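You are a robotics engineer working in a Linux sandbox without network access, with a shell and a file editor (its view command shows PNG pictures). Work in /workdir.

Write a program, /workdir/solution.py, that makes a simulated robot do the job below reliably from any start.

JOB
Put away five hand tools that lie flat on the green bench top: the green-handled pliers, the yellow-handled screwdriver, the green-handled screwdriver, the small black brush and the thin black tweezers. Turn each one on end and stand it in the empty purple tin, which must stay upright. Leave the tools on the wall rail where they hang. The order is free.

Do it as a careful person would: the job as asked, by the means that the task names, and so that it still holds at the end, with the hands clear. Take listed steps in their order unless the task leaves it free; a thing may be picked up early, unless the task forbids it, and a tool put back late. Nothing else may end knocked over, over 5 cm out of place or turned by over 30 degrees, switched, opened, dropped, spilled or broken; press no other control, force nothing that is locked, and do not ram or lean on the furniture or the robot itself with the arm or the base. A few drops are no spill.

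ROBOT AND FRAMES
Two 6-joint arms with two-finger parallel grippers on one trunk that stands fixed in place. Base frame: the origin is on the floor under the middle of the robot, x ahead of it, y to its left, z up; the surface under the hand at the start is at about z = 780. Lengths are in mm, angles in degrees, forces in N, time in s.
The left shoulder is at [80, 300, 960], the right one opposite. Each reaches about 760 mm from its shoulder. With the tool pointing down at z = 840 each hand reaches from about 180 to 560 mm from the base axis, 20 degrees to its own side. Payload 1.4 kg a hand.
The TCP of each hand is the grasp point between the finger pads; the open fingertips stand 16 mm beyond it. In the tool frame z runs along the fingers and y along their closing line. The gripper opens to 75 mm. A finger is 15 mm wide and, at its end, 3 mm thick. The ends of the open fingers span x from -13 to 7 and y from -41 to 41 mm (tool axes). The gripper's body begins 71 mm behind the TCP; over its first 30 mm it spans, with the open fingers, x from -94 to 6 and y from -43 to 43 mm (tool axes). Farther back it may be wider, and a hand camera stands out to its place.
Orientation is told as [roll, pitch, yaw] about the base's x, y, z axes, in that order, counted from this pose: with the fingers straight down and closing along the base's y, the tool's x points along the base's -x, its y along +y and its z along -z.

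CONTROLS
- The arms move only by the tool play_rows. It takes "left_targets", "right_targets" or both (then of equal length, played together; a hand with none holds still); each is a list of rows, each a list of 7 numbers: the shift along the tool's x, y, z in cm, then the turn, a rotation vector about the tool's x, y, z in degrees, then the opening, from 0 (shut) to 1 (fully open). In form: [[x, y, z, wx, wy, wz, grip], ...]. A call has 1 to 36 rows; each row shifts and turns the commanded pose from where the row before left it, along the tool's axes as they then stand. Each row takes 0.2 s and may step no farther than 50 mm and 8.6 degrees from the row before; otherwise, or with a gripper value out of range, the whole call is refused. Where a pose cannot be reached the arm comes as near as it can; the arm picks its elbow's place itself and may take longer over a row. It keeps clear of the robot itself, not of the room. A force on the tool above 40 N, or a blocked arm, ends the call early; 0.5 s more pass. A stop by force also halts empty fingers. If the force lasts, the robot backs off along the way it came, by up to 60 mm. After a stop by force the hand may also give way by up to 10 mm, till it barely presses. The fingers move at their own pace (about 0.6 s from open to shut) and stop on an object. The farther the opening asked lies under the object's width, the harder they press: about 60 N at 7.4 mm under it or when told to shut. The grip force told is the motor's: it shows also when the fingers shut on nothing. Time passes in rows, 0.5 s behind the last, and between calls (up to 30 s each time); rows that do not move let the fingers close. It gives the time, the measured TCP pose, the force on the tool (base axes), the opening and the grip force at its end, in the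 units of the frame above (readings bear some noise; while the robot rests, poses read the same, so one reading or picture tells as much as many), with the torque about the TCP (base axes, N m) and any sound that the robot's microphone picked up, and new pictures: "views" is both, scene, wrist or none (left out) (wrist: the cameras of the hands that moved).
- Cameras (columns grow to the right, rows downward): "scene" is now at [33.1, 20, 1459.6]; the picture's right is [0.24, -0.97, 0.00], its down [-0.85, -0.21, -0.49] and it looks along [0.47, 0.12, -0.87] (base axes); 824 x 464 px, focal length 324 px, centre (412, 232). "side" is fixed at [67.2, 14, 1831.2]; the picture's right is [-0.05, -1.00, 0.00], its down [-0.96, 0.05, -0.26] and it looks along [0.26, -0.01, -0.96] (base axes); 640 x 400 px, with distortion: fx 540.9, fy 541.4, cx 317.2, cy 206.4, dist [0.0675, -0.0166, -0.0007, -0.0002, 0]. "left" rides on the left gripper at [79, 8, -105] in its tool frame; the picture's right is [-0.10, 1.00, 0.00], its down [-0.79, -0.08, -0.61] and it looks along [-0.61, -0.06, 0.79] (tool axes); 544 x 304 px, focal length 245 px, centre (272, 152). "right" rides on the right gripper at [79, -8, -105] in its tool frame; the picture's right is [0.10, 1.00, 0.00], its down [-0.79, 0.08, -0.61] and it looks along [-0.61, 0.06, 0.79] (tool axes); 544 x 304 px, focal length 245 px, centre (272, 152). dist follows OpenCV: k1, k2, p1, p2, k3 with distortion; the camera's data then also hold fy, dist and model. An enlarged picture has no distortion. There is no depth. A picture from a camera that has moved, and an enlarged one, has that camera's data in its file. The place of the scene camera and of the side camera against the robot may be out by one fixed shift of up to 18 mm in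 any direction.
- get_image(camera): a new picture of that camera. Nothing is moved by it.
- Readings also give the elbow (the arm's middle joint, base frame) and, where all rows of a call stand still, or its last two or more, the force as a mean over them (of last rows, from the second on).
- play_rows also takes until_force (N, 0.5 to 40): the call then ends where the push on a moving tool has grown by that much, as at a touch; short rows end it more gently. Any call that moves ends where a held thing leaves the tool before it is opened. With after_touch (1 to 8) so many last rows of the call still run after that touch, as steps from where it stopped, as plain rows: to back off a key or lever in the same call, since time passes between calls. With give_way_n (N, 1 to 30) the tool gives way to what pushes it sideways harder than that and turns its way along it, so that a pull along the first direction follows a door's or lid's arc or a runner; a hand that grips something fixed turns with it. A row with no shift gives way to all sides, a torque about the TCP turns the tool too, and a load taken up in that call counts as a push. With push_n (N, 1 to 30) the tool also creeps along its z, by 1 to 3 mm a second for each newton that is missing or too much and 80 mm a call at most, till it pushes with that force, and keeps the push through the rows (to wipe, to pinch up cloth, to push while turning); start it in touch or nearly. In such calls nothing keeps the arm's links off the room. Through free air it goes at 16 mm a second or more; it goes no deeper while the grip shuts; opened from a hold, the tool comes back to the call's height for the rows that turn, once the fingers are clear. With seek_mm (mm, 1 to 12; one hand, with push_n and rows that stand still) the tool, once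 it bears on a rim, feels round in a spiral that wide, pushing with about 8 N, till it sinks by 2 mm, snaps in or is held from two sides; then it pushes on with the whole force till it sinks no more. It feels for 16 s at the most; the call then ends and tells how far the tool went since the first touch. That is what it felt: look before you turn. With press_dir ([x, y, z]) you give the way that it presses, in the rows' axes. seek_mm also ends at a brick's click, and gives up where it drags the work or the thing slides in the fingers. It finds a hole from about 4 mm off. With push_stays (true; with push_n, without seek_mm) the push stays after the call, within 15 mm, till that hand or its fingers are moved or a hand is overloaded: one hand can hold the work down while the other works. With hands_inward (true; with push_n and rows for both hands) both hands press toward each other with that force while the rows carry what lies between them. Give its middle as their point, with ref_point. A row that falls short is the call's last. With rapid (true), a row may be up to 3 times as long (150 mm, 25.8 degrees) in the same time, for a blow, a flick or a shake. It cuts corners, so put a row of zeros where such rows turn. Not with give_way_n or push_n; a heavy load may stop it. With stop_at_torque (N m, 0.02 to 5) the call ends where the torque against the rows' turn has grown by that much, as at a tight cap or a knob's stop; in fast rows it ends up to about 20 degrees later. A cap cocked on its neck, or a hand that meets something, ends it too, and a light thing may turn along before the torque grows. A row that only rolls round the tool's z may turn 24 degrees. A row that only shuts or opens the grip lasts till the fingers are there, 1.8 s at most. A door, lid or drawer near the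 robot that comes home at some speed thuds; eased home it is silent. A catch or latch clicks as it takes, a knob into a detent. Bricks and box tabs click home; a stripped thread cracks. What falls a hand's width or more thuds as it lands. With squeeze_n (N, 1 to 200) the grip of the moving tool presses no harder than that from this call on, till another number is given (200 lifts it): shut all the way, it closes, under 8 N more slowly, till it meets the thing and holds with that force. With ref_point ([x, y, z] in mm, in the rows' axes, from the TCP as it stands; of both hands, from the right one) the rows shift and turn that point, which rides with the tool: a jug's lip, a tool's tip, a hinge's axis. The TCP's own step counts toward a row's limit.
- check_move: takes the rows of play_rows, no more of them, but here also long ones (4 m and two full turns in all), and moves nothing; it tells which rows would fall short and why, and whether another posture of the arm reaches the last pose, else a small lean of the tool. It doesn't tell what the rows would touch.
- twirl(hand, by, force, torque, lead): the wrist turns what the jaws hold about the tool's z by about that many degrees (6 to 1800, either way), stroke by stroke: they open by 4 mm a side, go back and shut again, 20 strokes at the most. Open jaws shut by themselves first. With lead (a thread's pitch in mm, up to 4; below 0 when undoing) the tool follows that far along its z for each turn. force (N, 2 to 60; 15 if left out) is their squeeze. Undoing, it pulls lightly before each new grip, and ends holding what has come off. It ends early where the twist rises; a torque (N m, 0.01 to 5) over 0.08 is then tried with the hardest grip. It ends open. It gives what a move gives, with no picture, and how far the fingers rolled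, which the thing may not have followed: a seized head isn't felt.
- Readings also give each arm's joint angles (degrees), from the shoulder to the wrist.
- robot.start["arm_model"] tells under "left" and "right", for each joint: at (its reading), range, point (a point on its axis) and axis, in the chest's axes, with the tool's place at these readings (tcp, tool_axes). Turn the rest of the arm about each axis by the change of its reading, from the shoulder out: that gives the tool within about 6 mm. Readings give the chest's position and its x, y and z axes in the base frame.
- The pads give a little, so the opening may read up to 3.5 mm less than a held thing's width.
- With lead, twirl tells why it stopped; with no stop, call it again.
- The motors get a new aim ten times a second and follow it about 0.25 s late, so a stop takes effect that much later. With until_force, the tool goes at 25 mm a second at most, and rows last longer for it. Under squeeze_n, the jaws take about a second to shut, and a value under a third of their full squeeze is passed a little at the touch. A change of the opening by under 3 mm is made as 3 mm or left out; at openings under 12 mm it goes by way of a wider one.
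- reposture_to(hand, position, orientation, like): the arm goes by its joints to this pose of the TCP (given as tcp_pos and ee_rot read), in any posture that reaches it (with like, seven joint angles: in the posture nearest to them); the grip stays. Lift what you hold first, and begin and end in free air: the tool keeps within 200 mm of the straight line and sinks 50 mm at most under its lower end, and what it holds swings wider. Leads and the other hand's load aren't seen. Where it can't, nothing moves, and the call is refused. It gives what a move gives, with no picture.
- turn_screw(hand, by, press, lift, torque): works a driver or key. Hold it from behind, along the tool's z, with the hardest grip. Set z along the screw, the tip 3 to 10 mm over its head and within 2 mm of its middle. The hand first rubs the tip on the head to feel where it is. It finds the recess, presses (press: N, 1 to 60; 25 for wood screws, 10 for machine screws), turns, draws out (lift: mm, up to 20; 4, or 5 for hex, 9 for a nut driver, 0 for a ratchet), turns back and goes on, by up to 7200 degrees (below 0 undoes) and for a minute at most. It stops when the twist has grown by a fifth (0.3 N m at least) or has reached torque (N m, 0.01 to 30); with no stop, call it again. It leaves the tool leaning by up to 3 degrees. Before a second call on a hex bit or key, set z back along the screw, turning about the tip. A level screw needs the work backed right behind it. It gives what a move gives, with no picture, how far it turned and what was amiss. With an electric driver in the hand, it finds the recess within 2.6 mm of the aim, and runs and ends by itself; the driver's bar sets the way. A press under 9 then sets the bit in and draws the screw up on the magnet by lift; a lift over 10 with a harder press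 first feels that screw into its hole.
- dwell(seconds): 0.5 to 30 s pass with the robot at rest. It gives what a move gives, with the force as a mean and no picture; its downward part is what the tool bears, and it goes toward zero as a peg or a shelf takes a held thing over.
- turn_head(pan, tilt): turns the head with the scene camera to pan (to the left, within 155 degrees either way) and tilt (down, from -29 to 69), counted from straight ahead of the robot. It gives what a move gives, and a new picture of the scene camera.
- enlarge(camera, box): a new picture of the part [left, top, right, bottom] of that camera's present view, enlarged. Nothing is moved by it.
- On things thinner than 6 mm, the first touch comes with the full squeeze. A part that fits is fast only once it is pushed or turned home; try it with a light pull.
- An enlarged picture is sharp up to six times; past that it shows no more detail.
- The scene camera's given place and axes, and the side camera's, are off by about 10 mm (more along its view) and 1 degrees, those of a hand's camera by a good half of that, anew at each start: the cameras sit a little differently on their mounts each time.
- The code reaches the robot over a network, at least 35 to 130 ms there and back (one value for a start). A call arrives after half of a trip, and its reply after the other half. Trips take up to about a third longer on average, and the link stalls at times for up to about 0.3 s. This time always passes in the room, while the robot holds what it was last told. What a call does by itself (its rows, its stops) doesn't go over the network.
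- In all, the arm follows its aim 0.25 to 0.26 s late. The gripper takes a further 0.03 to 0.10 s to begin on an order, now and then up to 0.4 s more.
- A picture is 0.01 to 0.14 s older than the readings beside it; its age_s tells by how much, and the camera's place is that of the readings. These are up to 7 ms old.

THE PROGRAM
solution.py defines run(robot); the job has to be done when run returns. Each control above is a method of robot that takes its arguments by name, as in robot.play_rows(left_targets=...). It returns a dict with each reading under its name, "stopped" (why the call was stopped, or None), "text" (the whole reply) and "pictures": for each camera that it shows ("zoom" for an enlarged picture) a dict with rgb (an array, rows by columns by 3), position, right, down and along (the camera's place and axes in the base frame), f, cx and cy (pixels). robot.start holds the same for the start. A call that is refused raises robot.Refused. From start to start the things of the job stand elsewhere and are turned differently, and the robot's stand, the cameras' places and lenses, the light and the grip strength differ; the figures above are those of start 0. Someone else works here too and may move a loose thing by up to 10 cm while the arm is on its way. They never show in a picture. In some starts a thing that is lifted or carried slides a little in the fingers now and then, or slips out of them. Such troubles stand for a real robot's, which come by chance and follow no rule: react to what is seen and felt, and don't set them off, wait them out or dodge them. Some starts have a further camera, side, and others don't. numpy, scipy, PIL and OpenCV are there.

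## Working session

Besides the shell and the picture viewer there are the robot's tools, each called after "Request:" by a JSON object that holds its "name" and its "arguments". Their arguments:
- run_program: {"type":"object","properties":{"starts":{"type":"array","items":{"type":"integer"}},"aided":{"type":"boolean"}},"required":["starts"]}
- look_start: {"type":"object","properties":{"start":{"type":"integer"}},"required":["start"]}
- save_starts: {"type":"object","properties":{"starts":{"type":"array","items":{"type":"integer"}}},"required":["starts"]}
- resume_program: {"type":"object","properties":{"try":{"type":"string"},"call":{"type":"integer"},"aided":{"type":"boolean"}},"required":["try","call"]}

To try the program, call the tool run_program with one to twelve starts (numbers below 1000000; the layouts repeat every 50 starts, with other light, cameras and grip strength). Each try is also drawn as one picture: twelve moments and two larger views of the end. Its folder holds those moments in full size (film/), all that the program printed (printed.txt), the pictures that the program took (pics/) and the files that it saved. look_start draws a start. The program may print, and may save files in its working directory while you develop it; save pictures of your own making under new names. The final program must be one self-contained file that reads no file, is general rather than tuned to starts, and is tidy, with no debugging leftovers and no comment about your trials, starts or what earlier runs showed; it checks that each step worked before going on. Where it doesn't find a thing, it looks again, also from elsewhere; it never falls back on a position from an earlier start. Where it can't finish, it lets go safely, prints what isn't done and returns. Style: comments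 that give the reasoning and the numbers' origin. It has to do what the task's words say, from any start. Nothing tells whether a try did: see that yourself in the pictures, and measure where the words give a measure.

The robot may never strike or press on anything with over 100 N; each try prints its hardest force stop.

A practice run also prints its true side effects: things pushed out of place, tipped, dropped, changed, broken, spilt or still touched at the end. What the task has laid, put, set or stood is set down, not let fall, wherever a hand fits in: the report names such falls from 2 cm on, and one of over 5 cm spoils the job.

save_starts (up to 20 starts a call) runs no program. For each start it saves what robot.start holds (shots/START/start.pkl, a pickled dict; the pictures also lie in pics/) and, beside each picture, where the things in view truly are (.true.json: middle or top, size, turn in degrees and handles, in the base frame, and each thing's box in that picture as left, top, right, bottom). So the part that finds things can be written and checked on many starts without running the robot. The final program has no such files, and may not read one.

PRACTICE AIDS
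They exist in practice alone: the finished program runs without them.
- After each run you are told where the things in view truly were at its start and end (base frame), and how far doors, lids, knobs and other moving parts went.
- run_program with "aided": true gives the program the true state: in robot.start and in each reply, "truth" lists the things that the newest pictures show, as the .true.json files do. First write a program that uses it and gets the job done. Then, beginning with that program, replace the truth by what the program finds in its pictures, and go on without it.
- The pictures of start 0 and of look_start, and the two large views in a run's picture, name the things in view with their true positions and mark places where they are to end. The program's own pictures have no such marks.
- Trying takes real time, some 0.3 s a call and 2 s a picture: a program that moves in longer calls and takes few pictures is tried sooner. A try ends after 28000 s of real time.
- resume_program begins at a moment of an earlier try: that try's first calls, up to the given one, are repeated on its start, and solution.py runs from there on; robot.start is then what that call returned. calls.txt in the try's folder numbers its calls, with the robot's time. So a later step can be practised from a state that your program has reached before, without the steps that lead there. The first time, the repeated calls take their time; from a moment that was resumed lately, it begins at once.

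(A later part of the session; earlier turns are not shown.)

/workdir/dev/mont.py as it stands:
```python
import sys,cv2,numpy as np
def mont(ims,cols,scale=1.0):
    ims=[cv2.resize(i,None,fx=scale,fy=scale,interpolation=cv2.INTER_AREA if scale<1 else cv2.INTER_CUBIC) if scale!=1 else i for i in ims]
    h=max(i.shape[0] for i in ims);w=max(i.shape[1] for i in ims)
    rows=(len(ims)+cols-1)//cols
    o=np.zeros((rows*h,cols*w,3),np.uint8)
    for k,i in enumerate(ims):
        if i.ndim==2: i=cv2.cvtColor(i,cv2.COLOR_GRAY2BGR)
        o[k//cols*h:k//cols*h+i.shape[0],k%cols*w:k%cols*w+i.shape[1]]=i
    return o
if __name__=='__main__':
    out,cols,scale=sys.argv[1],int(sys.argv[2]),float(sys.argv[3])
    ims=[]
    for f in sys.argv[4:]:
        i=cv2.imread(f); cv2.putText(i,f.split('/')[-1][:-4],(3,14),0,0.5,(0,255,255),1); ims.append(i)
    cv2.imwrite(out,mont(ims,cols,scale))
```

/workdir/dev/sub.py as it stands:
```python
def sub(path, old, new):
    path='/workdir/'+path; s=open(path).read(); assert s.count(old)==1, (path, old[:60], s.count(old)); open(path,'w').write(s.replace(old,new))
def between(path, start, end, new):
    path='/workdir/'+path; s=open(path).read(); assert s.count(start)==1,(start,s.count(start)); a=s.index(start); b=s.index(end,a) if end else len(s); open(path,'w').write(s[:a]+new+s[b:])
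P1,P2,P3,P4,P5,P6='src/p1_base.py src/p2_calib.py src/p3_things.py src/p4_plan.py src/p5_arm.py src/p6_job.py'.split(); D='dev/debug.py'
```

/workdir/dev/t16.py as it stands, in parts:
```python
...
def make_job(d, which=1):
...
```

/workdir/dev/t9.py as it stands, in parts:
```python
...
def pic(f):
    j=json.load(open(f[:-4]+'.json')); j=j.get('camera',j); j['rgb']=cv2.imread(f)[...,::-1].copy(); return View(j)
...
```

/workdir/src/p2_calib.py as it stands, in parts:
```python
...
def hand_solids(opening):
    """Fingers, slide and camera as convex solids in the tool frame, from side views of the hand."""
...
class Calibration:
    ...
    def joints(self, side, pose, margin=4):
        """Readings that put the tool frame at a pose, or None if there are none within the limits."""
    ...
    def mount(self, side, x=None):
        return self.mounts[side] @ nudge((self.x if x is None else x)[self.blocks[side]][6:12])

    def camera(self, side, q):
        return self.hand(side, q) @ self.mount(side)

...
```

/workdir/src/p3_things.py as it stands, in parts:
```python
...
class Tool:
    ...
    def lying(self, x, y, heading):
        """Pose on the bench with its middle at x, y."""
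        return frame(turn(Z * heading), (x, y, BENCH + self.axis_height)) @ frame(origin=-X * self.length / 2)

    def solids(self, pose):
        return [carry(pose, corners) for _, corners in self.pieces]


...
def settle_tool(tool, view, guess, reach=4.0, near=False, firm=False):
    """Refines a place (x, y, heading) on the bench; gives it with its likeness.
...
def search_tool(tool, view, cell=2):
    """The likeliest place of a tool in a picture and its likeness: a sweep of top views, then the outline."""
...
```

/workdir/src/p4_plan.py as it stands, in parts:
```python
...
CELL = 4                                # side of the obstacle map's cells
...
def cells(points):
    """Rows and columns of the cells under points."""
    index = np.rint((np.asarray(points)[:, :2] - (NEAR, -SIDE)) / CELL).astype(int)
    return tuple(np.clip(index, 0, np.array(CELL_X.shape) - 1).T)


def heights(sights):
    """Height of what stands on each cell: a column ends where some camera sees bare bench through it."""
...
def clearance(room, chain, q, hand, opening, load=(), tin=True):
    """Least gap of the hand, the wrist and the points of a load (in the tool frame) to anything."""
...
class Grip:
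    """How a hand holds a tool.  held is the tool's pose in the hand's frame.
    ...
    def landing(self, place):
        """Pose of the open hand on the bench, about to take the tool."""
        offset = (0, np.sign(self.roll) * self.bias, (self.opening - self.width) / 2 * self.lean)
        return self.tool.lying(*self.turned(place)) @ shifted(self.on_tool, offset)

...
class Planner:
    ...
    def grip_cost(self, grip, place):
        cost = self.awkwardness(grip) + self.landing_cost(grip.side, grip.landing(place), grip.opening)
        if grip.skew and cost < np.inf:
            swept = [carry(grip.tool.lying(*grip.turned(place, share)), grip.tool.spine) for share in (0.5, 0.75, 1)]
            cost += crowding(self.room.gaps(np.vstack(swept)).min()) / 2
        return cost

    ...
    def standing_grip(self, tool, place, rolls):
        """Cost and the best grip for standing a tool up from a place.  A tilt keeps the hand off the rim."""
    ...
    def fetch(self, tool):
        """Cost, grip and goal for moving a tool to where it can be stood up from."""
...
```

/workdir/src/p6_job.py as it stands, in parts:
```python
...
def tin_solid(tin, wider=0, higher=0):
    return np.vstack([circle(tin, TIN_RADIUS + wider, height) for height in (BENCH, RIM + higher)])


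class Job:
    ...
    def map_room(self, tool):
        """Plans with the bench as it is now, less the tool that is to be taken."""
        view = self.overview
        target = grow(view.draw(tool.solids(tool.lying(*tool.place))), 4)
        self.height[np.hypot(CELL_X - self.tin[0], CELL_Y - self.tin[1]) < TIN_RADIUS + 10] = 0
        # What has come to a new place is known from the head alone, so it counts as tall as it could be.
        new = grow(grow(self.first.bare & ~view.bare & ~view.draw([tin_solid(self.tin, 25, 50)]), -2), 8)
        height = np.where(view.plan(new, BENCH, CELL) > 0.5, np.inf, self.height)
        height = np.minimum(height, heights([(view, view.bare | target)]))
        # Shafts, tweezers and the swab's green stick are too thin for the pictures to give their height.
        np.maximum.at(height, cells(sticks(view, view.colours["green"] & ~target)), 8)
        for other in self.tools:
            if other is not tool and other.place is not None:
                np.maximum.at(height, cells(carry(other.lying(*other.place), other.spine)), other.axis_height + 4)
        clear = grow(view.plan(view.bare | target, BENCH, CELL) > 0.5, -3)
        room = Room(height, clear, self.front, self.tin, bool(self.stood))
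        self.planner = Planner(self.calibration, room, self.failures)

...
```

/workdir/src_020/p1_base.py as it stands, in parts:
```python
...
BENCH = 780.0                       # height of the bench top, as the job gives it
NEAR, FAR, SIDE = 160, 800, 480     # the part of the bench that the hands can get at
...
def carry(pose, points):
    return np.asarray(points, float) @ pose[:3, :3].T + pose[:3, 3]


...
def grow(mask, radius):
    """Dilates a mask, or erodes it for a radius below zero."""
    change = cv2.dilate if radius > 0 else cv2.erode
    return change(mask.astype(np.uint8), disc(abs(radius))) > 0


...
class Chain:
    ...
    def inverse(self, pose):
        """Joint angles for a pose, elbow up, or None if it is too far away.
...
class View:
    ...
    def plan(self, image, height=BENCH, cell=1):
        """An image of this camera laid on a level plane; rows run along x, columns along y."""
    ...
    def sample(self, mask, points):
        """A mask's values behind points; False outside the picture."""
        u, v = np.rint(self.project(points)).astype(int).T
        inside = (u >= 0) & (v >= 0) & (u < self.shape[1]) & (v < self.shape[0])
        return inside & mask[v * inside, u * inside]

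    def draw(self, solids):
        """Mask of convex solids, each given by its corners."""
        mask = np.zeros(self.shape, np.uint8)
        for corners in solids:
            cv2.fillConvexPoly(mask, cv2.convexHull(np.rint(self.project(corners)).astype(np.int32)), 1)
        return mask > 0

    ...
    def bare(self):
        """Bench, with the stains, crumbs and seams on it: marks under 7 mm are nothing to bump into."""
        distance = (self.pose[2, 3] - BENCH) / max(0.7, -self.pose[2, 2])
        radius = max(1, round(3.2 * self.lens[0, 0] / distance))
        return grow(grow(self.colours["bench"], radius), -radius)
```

```bash
cd /workdir/dev && cat t9.py | head -30; cat load.py; cat > t22.py <<'EOF'
from t16 import *
d='/workdir/runs/022_start26'
j=make_job(d); T=j.tools[1]; cal=j.calibration
print('head', search_tool(T,j.overview), j.tin)
for f in sorted(glob.glob(d+'/pics/*left.png')+glob.glob(d+'/pics/*right.png')):
    n=int(f.split('/')[-1][:3]); side=f.split('_')[-1][:-4]
    if not 94<n<215: continue
    ch=cal.chains[side]; v=pic(f); q=ch.inverse(v.read@np.linalg.inv(cal.mounts[side]))
    v.pose=cal.mount(side); v.open=~grow(v.draw(hand_solids(75)[:-2]),5); v.pose=cal.camera(side,q)
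    others = [s for t in j.tools if t.place is not None for s in t.solids(t.lying(*t.place))]
    v.open &= ~grow(v.draw(others + [tin_solid(j.tin, 20, 45)]), 3)
    p,l=search_tool(T,v); p2,l2=settle_tool(T,v,np.array([526,291,-93.]))
    print(n,side,np.round(q),np.round(p),'%.2f'%l,'| true',np.round(p2),'%.2f'%l2)
EOF
python3 t22.py
```

```text
from load import *
import json,re
def pic(f):
    j=json.load(open(f[:-4]+'.json')); j=j.get('camera',j); j['rgb']=cv2.imread(f)[...,::-1].copy(); return View(j)
if __name__=='__main__':
  for r in sys.argv[1:]:
    fs=sorted(glob.glob(f'/workdir/runs/{r}/pics/*zoom.png')); v=pic(fs[4 if r<'008' else 5]); out=[]
    tin=search_tin(v); v.open=~v.draw([tin_solid(tin)])
    for T in sorted(make_tools(), key=lambda t: (t.plain, "dull" in t.colours, len(t.pieces) < 8)):
        p,l=search_tool(T,v); v.open&=~grow(v.draw(T.solids(T.lying(*p))),3); l2=search_tool(T,v)[1]; out.append('%s %s %.2f/%.2f'%(T.name[:3],np.round(p).astype(int),l,l2))
    print(r,*out)
import glob,pickle,time,sys
DBG=[]
exec(''.join(open(f).read() for f in sorted(glob.glob('/workdir/src/p*.py'))))
from mont import mont
np.set_printoptions(suppress=True,precision=1,linewidth=200)
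def dec(c): return {**c,'rgb':cv2.imdecode(c['rgb'],1)[...,::-1].copy()}
def tool_pose(r,h):
    a=r[h+'_ee_rot']; return frame(turn(Z*a[2])@turn(Y*a[1])@turn(X*a[0])@DOWNWARD,r[h+'_tcp_pos'])
head (array([ 623.8, -115. ,  385.6]), np.float64(0.6197919852611747)) [525.1 -13.2]
98 left [-0. 22. 78. 72. 90.  0.] [561. 259.  90.] 0.52 | true [546. 290. -72.] 0.31
100 left [12. 39. 52. 75. 72. 94.] [529. 240.  84.] 0.62 | true [531. 271. -95.] 0.77
103 left [  22.   30.   75.   67.  112. -100.] [531. 271. 266.] 0.81 | true [531. 273. -94.] 0.81
105 left [45. 26. 74. 70. 90. -0.] [ 740. -280.  139.] 0.76 | true [526. 291. -93.] 0.00
107 left [ 60.  30.  77.  46. 140. -85.] [ 716. -229.  132.] 0.43 | true [526. 291. -93.] 0.00
110 left [32. 22. 88. 30. 70. 94.] [ 631. -111.   24.] 0.75 | true [526. 291. -93.] 0.00
115 right [-0. 22. 79. 72. 90. -0.] [ 710. -257.  339.] 0.40 | true [526. 291. -93.] 0.00
117 right [12. 38. 54. 74. 72. 95.] [ 627. -129.  366.] 0.49 | true [526. 291. -93.] 0.00
120 right [ 22.  31.  73.  69. 112. -99.] [ 644. -184.   21.] 0.60 | true [526. 291. -93.] 0.00
122 right [45. 26. 75. 70. 90. -1.] [527. 260. 268.] 0.62 | true [529. 271. -94.] 0.66
124 right [ 60.  30.  76.  45. 140. -85.] [521.  55.  49.] 0.63 | true [534. 271. -99.] 0.59
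127 right [32. 22. 87. 30. 70. 95.] [655. 305. 300.] 0.44 | true [531. 270. -94.] 0.62
133 left [ 0. 22. 78. 72. 91.  1.] [562. 261.  90.] 0.51 | true [547. 290. -72.] 0.30
135 left [12. 39. 52. 75. 72. 95.] [528. 242.  85.] 0.65 | true [531. 270. -94.] 0.78
137 left [  22.   29.   76.   67.  111. -100.] [531. 271. 265.] 0.81 | true [531. 274. -94.] 0.82
140 left [45. 26. 74. 70. 90.  0.] [ 741. -280.  320.] 0.80 | true [526. 291. -93.] 0.00
142 left [ 60.  30.  76.  46. 140. -85.] [ 714. -228.  133.] 0.47 | true [526. 291. -93.] 0.00
144 left [32. 22. 88. 30. 70. 95.] [ 631. -111.  379.] 0.73 | true [526. 291. -93.] 0.00
149 right [-0. 22. 78. 72. 90. -0.] [ 673. -248.  522.] 0.36 | true [526. 291. -93.] 0.00
151 right [12. 38. 53. 74. 72. 94.] [738.  56.  -3.] 0.48 | true [526. 291. -93.] 0.00
154 right [ 22.  31.  74.  68. 112. -99.] [ 643. -184.   20.] 0.58 | true [526. 291. -93.] 0.00
156 right [45. 26. 74. 71. 90. -0.] [526. 241.  85.] 0.63 | true [528. 272. -92.] 0.65
158 right [ 60.  30.  76.  46. 140. -84.] [529. 232.  87.] 0.57 | true [531. 271. -95.] 0.71
160 right [32. 22. 88. 30. 71. 94.] [527. 223.  81.] 0.50 | true [530. 271. -92.] 0.58
166 left [ 0. 22. 78. 72. 91.  1.] [561. 262.  89.] 0.51 | true [548. 290. -69.] 0.31
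169 left [12. 38. 52. 75. 72. 95.] [529. 244.  87.] 0.66 | true [531. 270. -94.] 0.78
171 left [  22.   30.   76.   67.  112. -100.] [531. 270. 266.] 0.80 | true [531. 272. -94.] 0.82
173 left [45. 25. 74. 70. 90. -0.] [ 720. -264.  317.] 0.63 | true [526. 291. -93.] 0.00
175 left [ 60.  30.  77.  46. 140. -85.] [ 710. -234.  123.] 0.57 | true [526. 291. -93.] 0.00
178 left [32. 22. 87. 31. 70. 94.] [ 633. -111.  200.] 0.73 | true [526. 291. -93.] 0.00
182 right [ 0. 22. 77. 72. 91. -0.] [ 648. -242.  350.] 0.36 | true [526. 291. -93.] 0.00
185 right [12. 38. 54. 74. 72. 95.] [ 601. -135.   37.] 0.48 | true [526. 291. -93.] 0.00
187 right [  22.   30.   74.   68.  112. -100.] [ 644. -185.   21.] 0.64 | true [526. 291. -93.] 0.00
189 right [45. 26. 73. 70. 90. -0.] [526. 241.  85.] 0.61 | true [529. 271. -93.] 0.66
191 right [ 60.  30.  77.  46. 140. -85.] [749. 270.  82.] 0.46 | true [534. 271. -97.] 0.35
194 right [32. 22. 88. 30. 70. 94.] [529. 222.  88.] 0.51 | true [532. 270. -94.] 0.63
199 left [ 20.  43.  74.  57. 105. -78.] [363. 217. 256.] 0.63 | true [531. 270. -94.] 0.74
206 left [-0. 22. 78. 72. 91.  0.] [562. 260.  91.] 0.52 | true [547. 290. -70.] 0.28
208 left [12. 38. 54. 74. 72. 95.] [529. 246.  86.] 0.66 | true [530. 269. -93.] 0.78
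210 left [  22.   30.   75.   67.  112. -100.] [531. 271. 266.] 0.81 | true [531. 272. -94.] 0.83
213 left [45. 25. 74. 70. 90. -0.] [ 699. -245.  320.] 0.63 | true [526. 291. -93.] 0.00
```

```bash
cd /workdir/dev && python3 - <<'EOF'
from sub import *
sub(P6, '''        height = np.minimum(height, heights([(view, view.bare | target)]))
''', '''        height = np.minimum(height, heights([(view, view.bare)]))
        height[view.plan(target, BENCH, CELL) > 0.1] = 0
''')
EOF
cat t21.py; cat > t23.py <<'EOF'
from t16 import *
j=make_job('/workdir/runs/022_start26'); T=j.tools[1]; T.place=np.array([531,271,266.]); j.map_room(T); P=j.planner
ch=j.calibration.chains['left']; print(ch.low,ch.high)
d=lambda g: g and (g.side,g.along,g.sense,g.tilt,g.roll,g.skew)
f=P.fetch(T); s=P.standing_grip(T,T.place,T.rolls); print('fetch %.1f'%f[0],d(f[1]),f[2],'stand %.1f'%s[0],d(s[1]))
rows=[]
for (along,width),sense,tilt,roll,skew in itertools.product(T.grips,(1,-1),range(-40,30,10),range(-30,31,10),T.skews):
    g=Grip('left',T,along,width,sense,tilt,roll,skew); c=P.grip_cost(g,T.place); h=g.landing(T.place)
    if c<np.inf: q=j.calibration.joints('left',h); rows.append((c,d(g),clearance(P.room,ch,q,h,g.opening),q))
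for r in sorted(rows,key=lambda r:r[0])[:12]: print('%.1f'%r[0],r[1],'gap %.1f'%r[2],r[3])
H=(P.room.distance<0).sum(axis=0)*CELL
ims=[]
for h in (j.height,H):
    im=cv2.applyColorMap(np.clip(h*2,0,255).astype(np.uint8),cv2.COLORMAP_JET); im[cells(carry(T.lying(*T.place),T.spine))]=255
    ims.append(cv2.resize(im[::-1,::-1],None,fx=3,fy=3,interpolation=0))
cv2.imwrite('/workdir/v/a.png',mont(ims,2))
print(np.round(j.height[(460-NEAR)//4:(560-NEAR)//4,(200+SIDE)//4:(350+SIDE)//4:2]).astype(int))
EOF
python3 t23.py
```

```text
from t16 import *
import os
out=[]
for run in sys.argv[1:]:
    j=make_job('/workdir/runs/'+run,0); T=j.tools[1]; j.map_room(T); R=j.planner.room
    im=np.zeros(CELL_X.shape+(3,),np.uint8); im[...,1]=R.clear*80; im[...,2]=(R.distance[1]<0)*255
    pl=j.planner.free_places(T)
    for p in pl: im[cells([p])+(0,)]=255
    f='/workdir/v/t_%s.png'%run; cv2.imwrite(f,cv2.resize(im[::-1,::-1],None,fx=3,fy=3,interpolation=0)); out.append(f)
    f=j.planner.fetch(T); g=f[1]
    print(run,len(pl),[len(j.planner.free_places(t)) for t in j.tools],'%.1f'%f[0],g and (g.side,g.along,g.sense,g.tilt,g.roll,g.skew),f[2])
os.system('python3 mont.py /workdir/v/a.png 2 1 '+' '.join(out))
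[-148.   -88.    23.8  -88.     2.  -118. ] [173. 118. 175.  88. 178. 118.]
fetch 4.2 ('left', 107, -1, 10, 0, 0) (330, 60, 240) stand 3.0 ('left', 107, -1, 20, 0, 0)
1.8 ('left', 107, -1, 10, 0, 0) gap 8.0 [ 16.7  60.1  58.9  65.6 102.1 -76. ]
2.0 ('left', 107, -1, 20, 0, 0) gap 8.0 [ 19.8  65.1  52.8  70.3 111.5 -72. ]
2.3 ('left', 107, -1, 10, 10, 0) gap 8.0 [ 17.5  50.3  77.7  46.9 104.6 -75.2]
2.5 ('left', 107, -1, 20, 10, 0) gap 8.0 [ 20.7  55.3  71.9  51.8 114.5 -70.9]
3.8 ('left', 107, -1, 20, 20, 0) gap 8.0 [ 21.5  49.3  84.5  35.9 117.7 -70.6]
6.9 ('left', 107, -1, 0, 0, 0) gap 5.2 [ 13.2  56.6  63.1  62.3  92.3 -79.6]
7.6 ('left', 107, -1, 20, 30, 0) gap 6.9 [ 22.4  44.7  96.   19.4 121.2 -70.7]
8.7 ('left', 107, -1, 0, 10, 0) gap 4.7 [ 13.9  46.8  81.8  43.6  94.3 -79.1]
19.3 ('left', 107, -1, 10, 20, 0) gap 2.0 [ 18.3  44.2  90.6  30.5 107.4 -75. ]
21.2 ('left', 94, -1, 20, 0, 0) gap 2.2 [ 18.3  63.7  55.5  68.5 111.6 -73.6]
21.7 ('left', 94, -1, 20, 10, 0) gap 2.2 [ 19.2  54.2  74.   50.2 114.4 -72.6]
22.0 ('left', 107, -1, 10, 30, 0) gap 2.0 [ 19.2  39.6 102.5  13.5 110.3 -75.2]
[[  0   0   0   0   0   0   0   0  68  68   0   0   0   0   0   0   0   0   0]
 [  0   0   0   0   0   0   0 108  88  84  80   0   0   0   0   0   0   0   0]
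 [  0   0   0   0   0   0   0 108 108 104  96  96  96  92  88   0   0   0   0]
 [  0   0   0   0   0   0   0 108 120 120 120 112 112 108  92   0   0   0   0]
 [  0   0   0   0   0   8  52 108 116 116 120 120 120  64  92   0   0   0   0]
 [  0   0   0   0   0   0  60 108 112 112 112 112 112 104  92  12   0   0   0]
 [  0   0   0   0   0   0  80 104 108 108 108 108 108 104  92   4   0   0   0]
 [  0   0   0   0   0   0  76 100 104 104 104 104 104 104  92   0   0   0   0]
 [  0   0   0   0   0   0  72  96 100 100 100 100 100 100  92   0   0   0   0]
 [  0   0   0   0   0   8  64  92  92  92  92  96  92  96  88   0   0   0   0]
 [  0   0   0   0   0  12  56  88  88  88  88  88  88  88  84   0   0   0   0]
 [  0   0   0   0   0  48  52  52  84  84  84  84  68  36   8   0   0   0   0]
 [  0   0   0   0   0  44  48  48  76  76  80  76  80  52  12   0   0   0   0]
 [  0   0   0   0   0  32  40  40  72  72  72  72  72  36   0   0   0   0   0]
 [  0   0   0   0   0  28  32  32  64  68  68  68  68  36   0   0   0   0   0]
 [  0   0   0   0   0  28  24  28  32  60  60  64  60  40   4   0   0   0   0]
 [  0   0   0   0  20  24  24  20  24  56  56  56  56  40   0   0   0   0   0]
 [  0   0   0   0  16   0  20  16  16  48  52  52  52  16   0   0   0   0   0]
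 [  0   0   0   0   8   0  16  12  12  16  44  44  48  28   0   0   0   0   0]
 [  0   0   0   0   4   0  12   8   8   8  40  40  32  16   0   0   0   0   0]
 [  0   0   0   0   0   0   4   0   4   4   4  20   0   0   0   0   0   0   0]
 [  0   0   0   0   0   0   0   0   0   0   0   0   0   0   0   0   0   0   0]
 [  0   0   0   0   0   0   0   0   0   0   0   0   0   0   0   0   0   0   0]
 [  0   0   0   0   0   0   0   0   0   0   0   0   0   0   0   0   0   0  20]
 [  0   0   0   0   0   0   0   0   0   0   0   0   0   0   0   0   0   0  16]]
```

View /workdir/v/a.png

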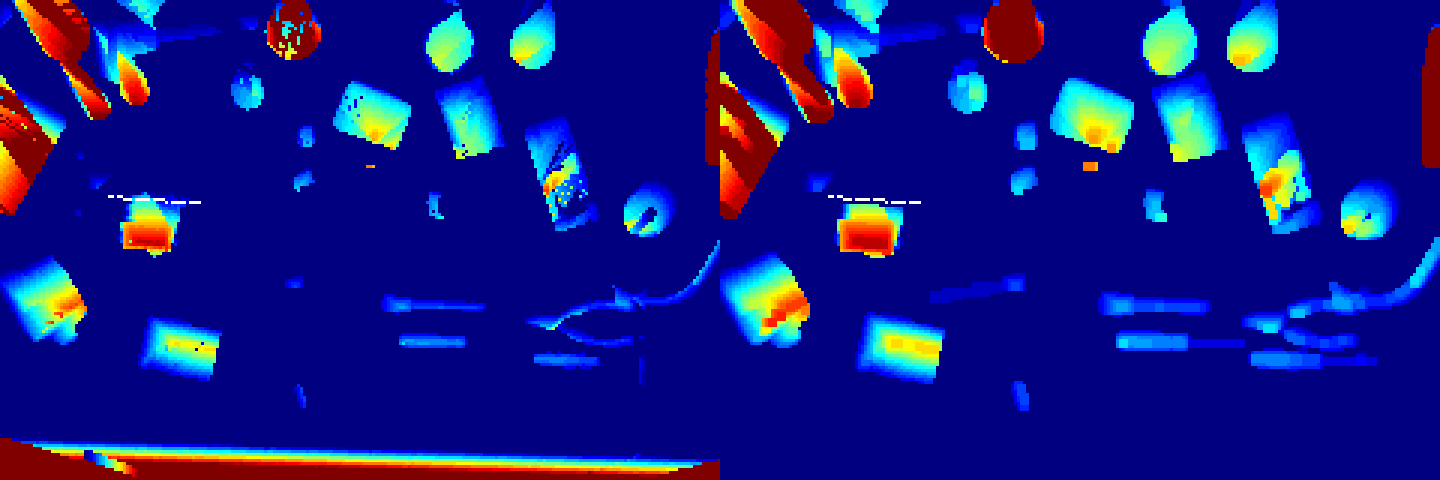

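```bash
cd /workdir/dev && cat > t24.py <<'EOF'
from t16 import *
def rings(T,v,p):
    pose=T.lying(*p); whole=v.draw(T.solids(pose)); s=v.lens[0,0]/np.linalg.norm(carry(pose,X*T.length/2)-v.pose[:3,3])
    ring=grow(whole,round(12*s)+1)&~grow(whole,round(5*s)+1)&v.open
    if not ring.any(): return 0,0,0
    c=v.colours
    return v.bare[ring].mean(),(v.bare|c['yellow'])[ring].mean(), v.sample(v.open,carry(pose,T.spine)).mean()
for run in sys.argv[1:]:
    d='/workdir/runs/'+run
    j=make_job(d,0); T=j.tools[1]; cal=j.calibration
    true=T.place if T.place is not None else np.array([531,271,266.])
    for side in ('left','right'):
      for f in sorted(glob.glob(d+f'/pics/*{side}.png'))[1:7]:
        ch=cal.chains[side]; v=pic(f); q=ch.inverse(v.read@np.linalg.inv(cal.mounts[side]))
        v.pose=cal.mount(side); v.open=~grow(v.draw(hand_solids(75)[:-2]),5); v.pose=cal.camera(side,q)
        others = [s for t in j.tools if t is not T and t.place is not None for s in t.solids(t.lying(*t.place))]
        v.open &= ~grow(v.draw(others + [tin_solid(j.tin, 20, 45)]), 3)
        p,l=search_tool(T,v); e=np.linalg.norm((p-true)[:2]); da=abs((p[2]-true[2]+90)%180-90); flip=abs((p[2]-true[2]+180)%360-180)>90
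        kind='TRUE' if e<10 and da<8 else 'SLID' if e<90 and da<12 else 'FALSE'
        if l>0.5: print(kind,run,f[-13:-4],np.round(p).astype(int),'l %.2f'%l,'ring %.2f %.2f shown %.2f'%rings(T,v,p),'flip'*int(flip and kind!='FALSE'),flush=True)
EOF
(python3 t24.py 021_start20 021_start21 021_start22 021_start23 021_start24 021_start25 > /tmp/o1.txt 2>&1 & python3 t24.py 022_start26 022_start27 022_start28 022_start29 022_start30 022_start31 > /tmp/o2.txt 2>&1; wait); cat /tmp/o1.txt /tmp/o2.txt | sort -s -k1,1
```

```text
FALSE 021_start20 /025_left [634 -94  28] l 0.63 ring 0.70 0.70 shown 1.00 
FALSE 021_start20 /028_left [647 -79 391] l 0.69 ring 0.60 0.60 shown 1.00 
FALSE 021_start20 036_right [633 -92  30] l 0.61 ring 0.70 0.70 shown 1.00 
FALSE 021_start20 039_right [689 -87 282] l 0.53 ring 0.65 0.65 shown 1.00 
FALSE 021_start20 041_right [312 214 343] l 0.52 ring 0.77 0.80 shown 0.81 
FALSE 021_start21 /022_left [615  11 243] l 0.68 ring 0.62 0.62 shown 0.85 
FALSE 021_start21 /028_left [642 -94 389] l 0.66 ring 0.58 0.58 shown 0.81 
FALSE 021_start21 039_right [ 266 -367    1] l 0.61 ring 0.92 0.92 shown 0.92 
FALSE 021_start22 /028_left [622 -46  27] l 0.68 ring 0.71 0.71 shown 1.00 
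FALSE 021_start22 033_right [ 699 -323    0] l 0.68 ring 0.96 0.96 shown 1.00 
FALSE 021_start22 039_right [ 684 -158  205] l 0.53 ring 0.48 0.48 shown 1.00 
FALSE 021_start23 /025_left [629 -69  19] l 0.56 ring 0.67 0.67 shown 1.00 
FALSE 021_start23 /028_left [631 -55 390] l 0.63 ring 0.61 0.62 shown 1.00 
FALSE 021_start23 033_right [554 -22 210] l 0.54 ring 0.72 0.72 shown 1.00 
FALSE 021_start23 039_right [692  35 243] l 0.58 ring 0.63 0.63 shown 1.00 
FALSE 021_start24 033_right [608 -75 239] l 0.52 ring 0.82 0.82 shown 1.00 
FALSE 021_start24 036_right [ 679 -105   27] l 0.63 ring 0.71 0.71 shown 1.00 
FALSE 021_start25 /020_left [426 295  90] l 0.60 ring 0.69 0.80 shown 1.00 
FALSE 021_start25 033_right [592   7 427] l 0.63 ring 0.53 0.53 shown 0.96 
FALSE 021_start25 036_right [621 -86 215] l 0.52 ring 0.67 0.68 shown 1.00 
FALSE 021_start25 039_right [678   7 246] l 0.51 ring 0.64 0.64 shown 1.00 
FALSE 021_start25 044_right [626 -90 201] l 0.58 ring 0.58 0.58 shown 0.85 
FALSE 022_start26 /022_left [ 694 -240  319] l 0.56 ring 0.81 0.81 shown 1.00 
FALSE 022_start26 /025_left [ 704 -230  120] l 0.59 ring 0.46 0.46 shown 0.69 
FALSE 022_start26 /028_left [ 649 -106   21] l 0.69 ring 0.43 0.43 shown 0.62 
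FALSE 022_start26 036_right [ 620 -118   26] l 0.61 ring 0.71 0.71 shown 1.00 
FALSE 022_start26 039_right [ 644 -184   22] l 0.60 ring 0.68 0.69 shown 1.00 
FALSE 022_start26 041_right [640 -73 174] l 0.63 ring 0.80 0.80 shown 0.88 
FALSE 022_start26 044_right [521  55  45] l 0.53 ring 0.99 0.99 shown 0.46 
FALSE 022_start27 /025_left [ 718 -104  125] l 0.54 ring 0.60 0.60 shown 1.00 
FALSE 022_start27 /028_left [635   7 204] l 0.62 ring 0.70 0.70 shown 1.00 
FALSE 022_start27 039_right [ 425 -318  307] l 0.51 ring 0.91 0.91 shown 0.92 
FALSE 022_start27 044_right [640   6 199] l 0.59 ring 0.67 0.67 shown 1.00 
FALSE 022_start27 047_right [640   4 205] l 0.57 ring 0.66 0.66 shown 1.00 
FALSE 022_start28 /022_left [632 118 297] l 0.52 ring 0.77 0.77 shown 0.46 
FALSE 022_start28 /025_left [ 545 -274  184] l 0.75 ring 0.72 0.72 shown 0.77 
FALSE 022_start28 /028_left [685 -38  24] l 0.73 ring 0.68 0.68 shown 1.00 
FALSE 022_start28 036_right [ 595 -247  381] l 0.55 ring 0.45 0.45 shown 1.00 
FALSE 022_start29 /028_left [601  15 252] l 0.59 ring 0.60 0.60 shown 0.85 
FALSE 022_start29 033_right [604  25 248] l 0.62 ring 0.65 0.65 shown 1.00 
FALSE 022_start29 039_right [ 647 -151   23] l 0.60 ring 0.68 0.68 shown 1.00 
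FALSE 022_start30 /028_left [614 -59  -2] l 0.59 ring 0.61 0.61 shown 1.00 
FALSE 022_start30 033_right [650 -72  35] l 0.63 ring 0.99 0.99 shown 0.77 
FALSE 022_start30 036_right [678 -50  25] l 0.68 ring 0.71 0.71 shown 1.00 
FALSE 022_start31 /022_left [ 616 -440  513] l 0.65 ring 0.86 0.86 shown 1.00 
FALSE 022_start31 /025_left [724 -53  19] l 0.67 ring 0.63 0.63 shown 1.00 
FALSE 022_start31 /028_left [734 -44  26] l 0.68 ring 0.61 0.61 shown 1.00 
FALSE 022_start31 033_right [ 544 -266   31] l 0.77 ring 0.78 0.78 shown 0.81 
FALSE 022_start31 036_right [722 -53  26] l 0.62 ring 0.71 0.71 shown 1.00 
FALSE 022_start31 039_right [ 761 -115  200] l 0.54 ring 0.60 0.60 shown 0.85 
FALSE 022_start31 044_right [733 -49  22] l 0.66 ring 0.74 0.74 shown 1.00 
SLID 021_start20 /014_left [560 282 454] l 0.60 ring 0.72 0.72 shown 1.00 flip
SLID 021_start20 /017_left [566 251  93] l 1.00 ring 1.00 1.00 shown 0.92 flip
SLID 021_start20 /020_left [565 252  93] l 0.98 ring 1.00 1.00 shown 1.00 flip
SLID 021_start20 044_right [566 254  92] l 1.00 ring 0.99 0.99 shown 0.92 flip
SLID 021_start20 047_right [565 252  93] l 0.98 ring 1.00 1.00 shown 1.00 flip
SLID 021_start23 044_right [540 187 349] l 1.00 ring 1.00 1.00 shown 0.62 
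SLID 021_start24 /014_left [687 246 175] l 0.55 ring 0.81 0.86 shown 1.00 
SLID 021_start25 /017_left [359  73  99] l 0.67 ring 1.00 1.00 shown 0.88 
SLID 021_start25 041_right [350 106  97] l 0.83 ring 1.00 1.00 shown 0.73 
SLID 021_start25 047_right [352  99  98] l 0.82 ring 1.00 1.00 shown 0.77 
SLID 022_start26 /017_left [530 244  88] l 0.60 ring 0.86 0.86 shown 0.77 flip
SLID 022_start26 047_right [528 226  84] l 0.56 ring 0.97 0.97 shown 0.73 flip
SLID 022_start30 /022_left [549 199  51] l 0.78 ring 1.00 1.00 shown 0.77 flip
SLID 022_start31 /020_left [653 237  51] l 0.75 ring 1.00 1.00 shown 0.73 flip
SLID 022_start31 041_right [674 270 234] l 0.93 ring 1.00 1.00 shown 1.00 
TRUE 021_start21 /014_left [532 210 346] l 0.96 ring 1.00 1.00 shown 1.00 
TRUE 021_start21 /017_left [532 207 346] l 0.99 ring 1.00 1.00 shown 0.65 
TRUE 021_start21 /020_left [531 209 346] l 0.98 ring 1.00 1.00 shown 1.00 
TRUE 021_start21 /025_left [532 209 346] l 0.71 ring 0.98 0.98 shown 1.00 
TRUE 021_start21 041_right [532 209 346] l 0.97 ring 0.91 0.91 shown 1.00 
TRUE 021_start21 044_right [532 209 346] l 0.99 ring 0.95 0.95 shown 1.00 
TRUE 021_start21 047_right [532 207 345] l 0.98 ring 0.98 0.98 shown 1.00 
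TRUE 021_start22 /014_left [413 106   2] l 1.00 ring 1.00 1.00 shown 0.85 
TRUE 021_start22 /017_left [416 103 361] l 1.00 ring 1.00 1.00 shown 0.88 
TRUE 021_start22 /020_left [414 104   1] l 0.99 ring 1.00 1.00 shown 1.00 
TRUE 021_start22 /022_left [415 104 362] l 0.93 ring 1.00 1.00 shown 0.88 
TRUE 021_start22 /025_left [416 104   1] l 0.98 ring 1.00 1.00 shown 1.00 
TRUE 021_start22 041_right [414 104   0] l 0.99 ring 1.00 1.00 shown 1.00 
TRUE 021_start22 044_right [416 103   1] l 0.99 ring 1.00 1.00 shown 1.00 
TRUE 021_start22 047_right [416 102 361] l 0.97 ring 1.00 1.00 shown 1.00 
TRUE 021_start23 /014_left [505 196 348] l 0.96 ring 1.00 1.00 shown 1.00 
TRUE 021_start23 /017_left [512 191 349] l 0.89 ring 1.00 1.00 shown 0.54 
TRUE 021_start23 /020_left [505 194 349] l 0.99 ring 1.00 1.00 shown 1.00 
TRUE 021_start23 041_right [505 194 348] l 1.00 ring 1.00 1.00 shown 0.88 
TRUE 021_start23 047_right [507 191 348] l 0.99 ring 1.00 1.00 shown 0.77 
TRUE 021_start24 /017_left [627 245 180] l 0.92 ring 0.80 0.80 shown 1.00 
TRUE 021_start24 /020_left [626 247 178] l 0.81 ring 0.83 0.83 shown 1.00 
TRUE 021_start24 041_right [626 248 179] l 0.90 ring 0.85 0.85 shown 1.00 
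TRUE 021_start24 047_right [628 246 179] l 0.91 ring 0.80 0.80 shown 1.00 
TRUE 021_start25 /014_left [348 120 460] l 0.70 ring 1.00 1.00 shown 0.77 
TRUE 021_start25 /022_left [347 120 100] l 0.99 ring 1.00 1.00 shown 0.50 
TRUE 021_start25 /025_left [349 117 100] l 0.76 ring 1.00 1.00 shown 1.00 
TRUE 021_start25 /028_left [347 119 281] l 0.81 ring 1.00 1.00 shown 0.73 flip
TRUE 022_start26 /020_left [531 272 266] l 0.81 ring 0.72 0.72 shown 1.00 
TRUE 022_start27 /014_left [535 322   8] l 0.96 ring 1.00 1.00 shown 1.00 
TRUE 022_start27 /017_left [537 318   7] l 0.98 ring 1.00 1.00 shown 0.73 
TRUE 022_start27 /020_left [535 319   7] l 0.97 ring 1.00 1.00 shown 0.96 
TRUE 022_start28 /014_left [625 262 216] l 0.96 ring 1.00 1.00 shown 1.00 
TRUE 022_start28 /017_left [633 261 214] l 0.96 ring 1.00 1.00 shown 1.00 
TRUE 022_start28 /020_left [630 259 215] l 0.94 ring 1.00 1.00 shown 0.88 
TRUE 022_start28 039_right [625 255 216] l 0.77 ring 1.00 1.00 shown 0.46 
TRUE 022_start28 041_right [628 262 214] l 0.94 ring 1.00 1.00 shown 0.77 
TRUE 022_start28 047_right [629 258 214] l 0.95 ring 1.00 1.00 shown 1.00 
TRUE 022_start29 /014_left [439 144  84] l 1.00 ring 1.00 1.00 shown 1.00 
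TRUE 022_start29 /017_left [440 142 444] l 1.00 ring 1.00 1.00 shown 0.92 
TRUE 022_start29 /020_left [441 142  84] l 0.99 ring 1.00 1.00 shown 1.00 
TRUE 022_start29 /022_left [440 143 445] l 1.00 ring 0.99 0.99 shown 0.77 
TRUE 022_start29 /025_left [440 142  84] l 0.97 ring 1.00 1.00 shown 1.00 
TRUE 022_start29 041_right [440 142  84] l 1.00 ring 0.98 0.98 shown 1.00 
TRUE 022_start29 044_right [440 141  84] l 0.99 ring 1.00 1.00 shown 1.00 
TRUE 022_start29 047_right [440 141  83] l 0.98 ring 1.00 1.00 shown 1.00 
TRUE 022_start30 /014_left [563 216 230] l 0.98 ring 1.00 1.00 shown 0.77 
TRUE 022_start30 /017_left [564 214 230] l 0.96 ring 1.00 1.00 shown 1.00 
TRUE 022_start30 /020_left [564 215 229] l 0.94 ring 1.00 1.00 shown 1.00 
TRUE 022_start30 /025_left [564 214 229] l 0.99 ring 1.00 1.00 shown 0.69 
TRUE 022_start30 041_right [564 220 230] l 0.74 ring 1.00 1.00 shown 1.00 
TRUE 022_start30 044_right [565 217 229] l 0.89 ring 1.00 1.00 shown 0.77 
TRUE 022_start30 047_right [569 219 229] l 0.94 ring 1.00 1.00 shown 1.00 
TRUE 022_start31 /014_left [665 260 234] l 0.94 ring 0.97 0.97 shown 1.00 
TRUE 022_start31 /017_left [672 261 234] l 0.94 ring 1.00 1.00 shown 1.00 
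TRUE 022_start31 047_right [671 258 234] l 0.96 ring 1.00 1.00 shown 1.00 
```

```bash
cd /workdir/dev && mkdir -p cache && cat > t25.py <<'EOF'
# cache calibrated views of runs
from t16 import *
import os
for run in sys.argv[1:]:
    if os.path.exists(f'cache/{run}.pkl'): continue
    d='/workdir/runs/'+run
    try: j=make_job(d,0)
    except Exception as e: print(run,'ERR',e); continue
    T=j.tools[1]; cal=j.calibration
    others = [s for t in j.tools if t is not T and t.place is not None for s in t.solids(t.lying(*t.place))]
    out=[]
    v=j.overview; v.open=~v.draw([tin_solid(j.tin)])&~grow(v.draw(others),3); out.append(('head',v))
    for side in ('left','right'):
      for f in sorted(glob.glob(d+f'/pics/*{side}.png'))[1:7]:
        ch=cal.chains[side]; v=pic(f); q=ch.inverse(v.read@np.linalg.inv(cal.mounts[side]))
        v.pose=cal.mount(side); v.open=~grow(v.draw(hand_solids(75)[:-2]),5); v.pose=cal.camera(side,q)
        v.open &= ~grow(v.draw(others + [tin_solid(j.tin, 20, 45)]), 3); out.append((f.split('/')[-1][:-4],v))
    n=int(run.split('start')[-1])%50
    truth={}
    for f in glob.glob(f'/workdir/shots/{n}/pics/*.true.json'):
        for t in json.load(open(f)) if isinstance(json.load(open(f)),list) else json.load(open(f)).get('things',[]): truth[t['name']]=t
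    pickle.dump(dict(views=[(k,{a:b for a,b in v.__dict__.items() if a not in('colours','bare')}) for k,v in out],place=T.place,tin=j.tin,truth=truth,height=j.height,front=j.front),open(f'cache/{run}.pkl','wb'))
    print(run,T.place,j.tin,truth.get('tweezers'),truth.get('tool tin',{}).get('middle'),flush=True)
EOF
head -c 600 ../shots/26/pics/000_scene.true.json; echo; ls ../runs | tr '\n' ' '; df -h /workdir | tail -1
```

```text
{"time_s": 0.0, "things": [{"name": "flat pliers", "centre": [392.0, -287.0, 785.0], "size": [41.0, 11.0, 150.0], "yaw": -180.0, "tilt": 90, "foot_top_z": [780.0, 791.0], "box": [477, 210, 543, 235]}, {"name": "tool tin", "centre": [531.0, 3.0, 837.0], "size": [80.0, 80.0, 115.0], "yaw": 18.0, "tilt": 0, "foot_top_z": [780.0, 895.0], "box": [331, 137, 379, 205]}, {"name": "anti-static brush", "centre": [398.0, -89.0, 786.0], "size": [140.0, 22.0, 12.0], "yaw": 90.0, "tilt": 0, "foot_top_z": [779.0, 792.0], "box": [379, 227, 450, 247]}, {"name": "cross-head screwdriver", "centre": [350.0, -124.
002_start0 003_start0 003_start1 003_start2 004_start0 005_start0 005_start15 005_start4 005_start5 005_start7 005_start8 006_start8 007_start0 007_start7 007_start8 008_start1 008_start2 008_start7 008_start8 009_start7 010_start10 010_start3 010_start4 010_start5 010_start6 010_start9 011_start4 012_start4 013_start11 013_start12 013_start13 013_start3 013_start6 013_start9 014_start14 014_start15 014_start16 014_start17 014_start18 014_start6 015_start17 015_start19 015_start50 015_start51 015_start52 015_start53 016_start54 016_start55 016_start57 016_start58 016_start60 016_start61 017_start52 017_start53 017_start54 017_start56 017_start57 017_start7 018_start102 018_start103 018_start107 018_start52 018_start53 018_start7 019_start107 019_start157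 019_start207 019_start257 019_start307 020_start307 020_start62 020_start63 020_start64 020_start65 020_start66 021_start20 021_start21 021_start22 021_start23 021_start24 021_start25 022_start26 022_start27 022_start28 022_start29 022_start30 022_start31 /dev/vda        252G  4.3G   77G   6% /
```

```bash
cd /workdir/dev && sed -i "s/.get('middle')/.get('centre')/; s/truth.get('tweezers'),/truth.get('tweezers',{}).get('centre'),/" t25.py && A=$(ls ../runs | grep -E '^(013|014|015|016|017|020|021|022)_' | tr '\n' ' ') && set -- $A && L1=$(echo $A | tr ' ' '\n' | awk 'NR%2' | tr '\n' ' ') && L2=$(echo $A | tr ' ' '\n' | awk 'NR%2==0' | tr '\n' ' ') && (OMP_NUM_THREADS=1 timeout 550 python3 t25.py $L1 > /tmp/o1.txt 2>&1 & OMP_NUM_THREADS=1 timeout 550 python3 t25.py $L2 > /tmp/o2.txt 2>&1; wait); cat /tmp/o1.txt /tmp/o2.txt | sort | cut -c1-130; ls cache | wc -l
```

```text
013_start11 [528.  270.5   6.3] [470.6  50.8] [526.0, 282.0, 784.0] [473.0, 62.0, 837.0]
013_start12 [506.7 246.5 238.3] [455.9  49.2] [519.0, 247.0, 784.0] [470.0, 50.0, 837.0]
013_start13 [614.  216.4 346.5] [528.8  38.8] [623.0, 217.0, 784.0] [538.0, 40.0, 837.0]
013_start3 [639.2 288.2 323. ] [488.5 136. ] [659.0, 268.0, 784.0] [501.0, 123.0, 837.0]
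013_start6 [398.   51.8   1.3] [445.2 -40.2] [412.0, 58.0, 784.0] [458.0, -32.0, 837.0]
013_start9 [616.2 260.  268. ] [457.8  67.1] [627.0, 274.0, 784.0] [473.0, 76.0, 837.0]
014_start14 [563.9 300.  260.6] [572.5 103. ] [578.0, 287.0, 784.0] [584.0, 89.0, 837.0]
014_start15 [604.  292.  217.5] [538.5   5.5] [616.0, 283.0, 784.0] [544.0, -5.0, 837.0]
014_start16 [389.9 143.1 284.2] [526.8  40.5] [404.0, 150.0, 784.0] [546.0, 49.0, 837.0]
014_start17 [532.4 251.2 160.8] [541.4  28.5] [552.0, 229.0, 784.0] [546.0, 3.0, 837.0]
014_start18 [616.  250.7   2.2] [494.  -36.2] [633.0, 245.0, 784.0] [506.0, -41.0, 837.0]
014_start6 [398.  51.   2.] [445.1 -40.6] [412.0, 58.0, 784.0] [458.0, -32.0, 837.0]
015_start17 [532.1 252.2 160.8] [542.2  29.5] [552.0, 229.0, 784.0] [546.0, 3.0, 837.0]
015_start19 [541.  328.2  14. ] [501.   95.8] [545.0, 329.0, 784.0] [503.0, 98.0, 837.0]
015_start50 [527.5 213.4 312.9] [426.2 -74.2] [537.0, 221.0, 784.0] [441.0, -70.0, 837.0]
015_start51 [586.2 264.5 241. ] [525.4  86.9] [587.0, 277.0, 784.0] [531.0, 97.0, 837.0]
015_start52 [628.9 280.5 164.6] [456.5  56. ] [653.0, 278.0, 784.0] [474.0, 51.0, 837.0]
015_start53 [638.8 289.4 322.9] [487.8 137.1] [659.0, 268.0, 784.0] [501.0, 123.0, 837.0]
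016_start54 [548.  231.1 342.1] [ 414.8 -113.4] [573.0, 222.0, 784.0] [433.0, -118.0, 837.0]
016_start55 [552.1 323.8 289.2] [429.1 -27.1] [548.0, 326.0, 784.0] [425.0, -24.0, 837.0]
016_start57 [648.5 261.9 466.3] [558.8  36.8] [669.0, 266.0, 784.0] [573.0, 39.0, 837.0]
016_start58 [550.9 270.8   6.2] [583.   42.5] [558.0, 264.0, 784.0] [588.0, 38.0, 837.0]
016_start60 [545.5 289.5  24.2] [436.6  56.9] [556.0, 269.0, 784.0] [436.0, 43.0, 837.0]
016_start61 [528.8 271.    6.6] [471.2  50.9] [526.0, 282.0, 784.0] [473.0, 62.0, 837.0]
017_start52 [627.8 280.2 164.6] [456.2  56.5] [653.0, 278.0, 784.0] [474.0, 51.0, 837.0]
017_start53 [638.5 290.4 324.1] [487.9 137.6] [659.0, 268.0, 784.0] [501.0, 123.0, 837.0]
017_start54 [548.  232.  341.8] [ 415.9 -112.5] [573.0, 222.0, 784.0] [433.0, -118.0, 837.0]
017_start56 [400.   49.9   1.2] [444.4 -42.6] [412.0, 58.0, 784.0] [458.0, -32.0, 837.0]
017_start57 [648.5 261.7 106.5] [558.4  37.2] [669.0, 266.0, 784.0] [573.0, 39.0, 837.0]
017_start7 [650.9 264.5 106.8] [561.5  39. ] [669.0, 266.0, 784.0] [573.0, 39.0, 837.0]
020_start307 [649.4 265.9 107.2] [559.9  40.1] [669.0, 266.0, 784.0] [573.0, 39.0, 837.0]
020_start62 [509.  244.4 239. ] [458.   47.8] [519.0, 247.0, 784.0] [470.0, 50.0, 837.0]
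020_start63 [614.8 212.2 346.4] [529.6  35.2] [623.0, 217.0, 784.0] [538.0, 40.0, 837.0]
020_start64 [563.8 301.  261. ] [573.1 104.4] [578.0, 287.0, 784.0] [584.0, 89.0, 837.0]
020_start65 [601.3 296.9 217.4] [535.6   8.9] [616.0, 283.0, 784.0] [544.0, -5.0, 837.0]
020_start66 [390.5 146.1 284. ] [527.6  42.4] [404.0, 150.0, 784.0] [546.0, 49.0, 837.0]
021_start20 None [443.2  -4.2] [568.0, 246.0, 784.0] [440.0, -10.0, 837.0]
021_start21 [531.  208.  345.9] [ 451.2 -138.8] [530.0, 212.0, 784.0] [455.0, -136.0, 837.0]
021_start22 [414.  103.    1.5] [504.8  35.4] [427.0, 104.0, 784.0] [517.0, 38.0, 837.0]
021_start23 [504.6 193.5 348.8] [506.   43.2] [506.0, 206.0, 784.0] [510.0, 57.0, 837.0]
021_start24 [626.  246.6 179.5] [518.5 -13.6] [623.0, 254.0, 784.0] [516.0, -11.0, 837.0]
021_start25 [347.1 118.5  99.5] [429.  -67.8] [370.0, 118.0, 784.0] [446.0, -71.0, 837.0]
022_start26 None [525.1 -13.2] [526.0, 291.0, 784.0] [531.0, 3.0, 837.0]
022_start27 [534.8 319.6   7.7] [453.   86.9] [541.0, 315.0, 784.0] [457.0, 85.0, 837.0]
022_start28 [627.9 260.2 214. ] [514.6  54.8] [632.0, 257.0, 784.0] [520.0, 50.0, 837.0]
022_start29 [439.  142.1  84.2] [413.5 -70.2] [457.0, 133.0, 784.0] [422.0, -79.0, 837.0]
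022_start30 [564.2 215.8 228.8] [552.9  45.1] [564.0, 219.0, 784.0] [555.0, 46.0, 837.0]
022_start31 [669.  259.5 233.3] [565.6  47.5] [672.0, 267.0, 784.0] [570.0, 50.0, 837.0]
48
```

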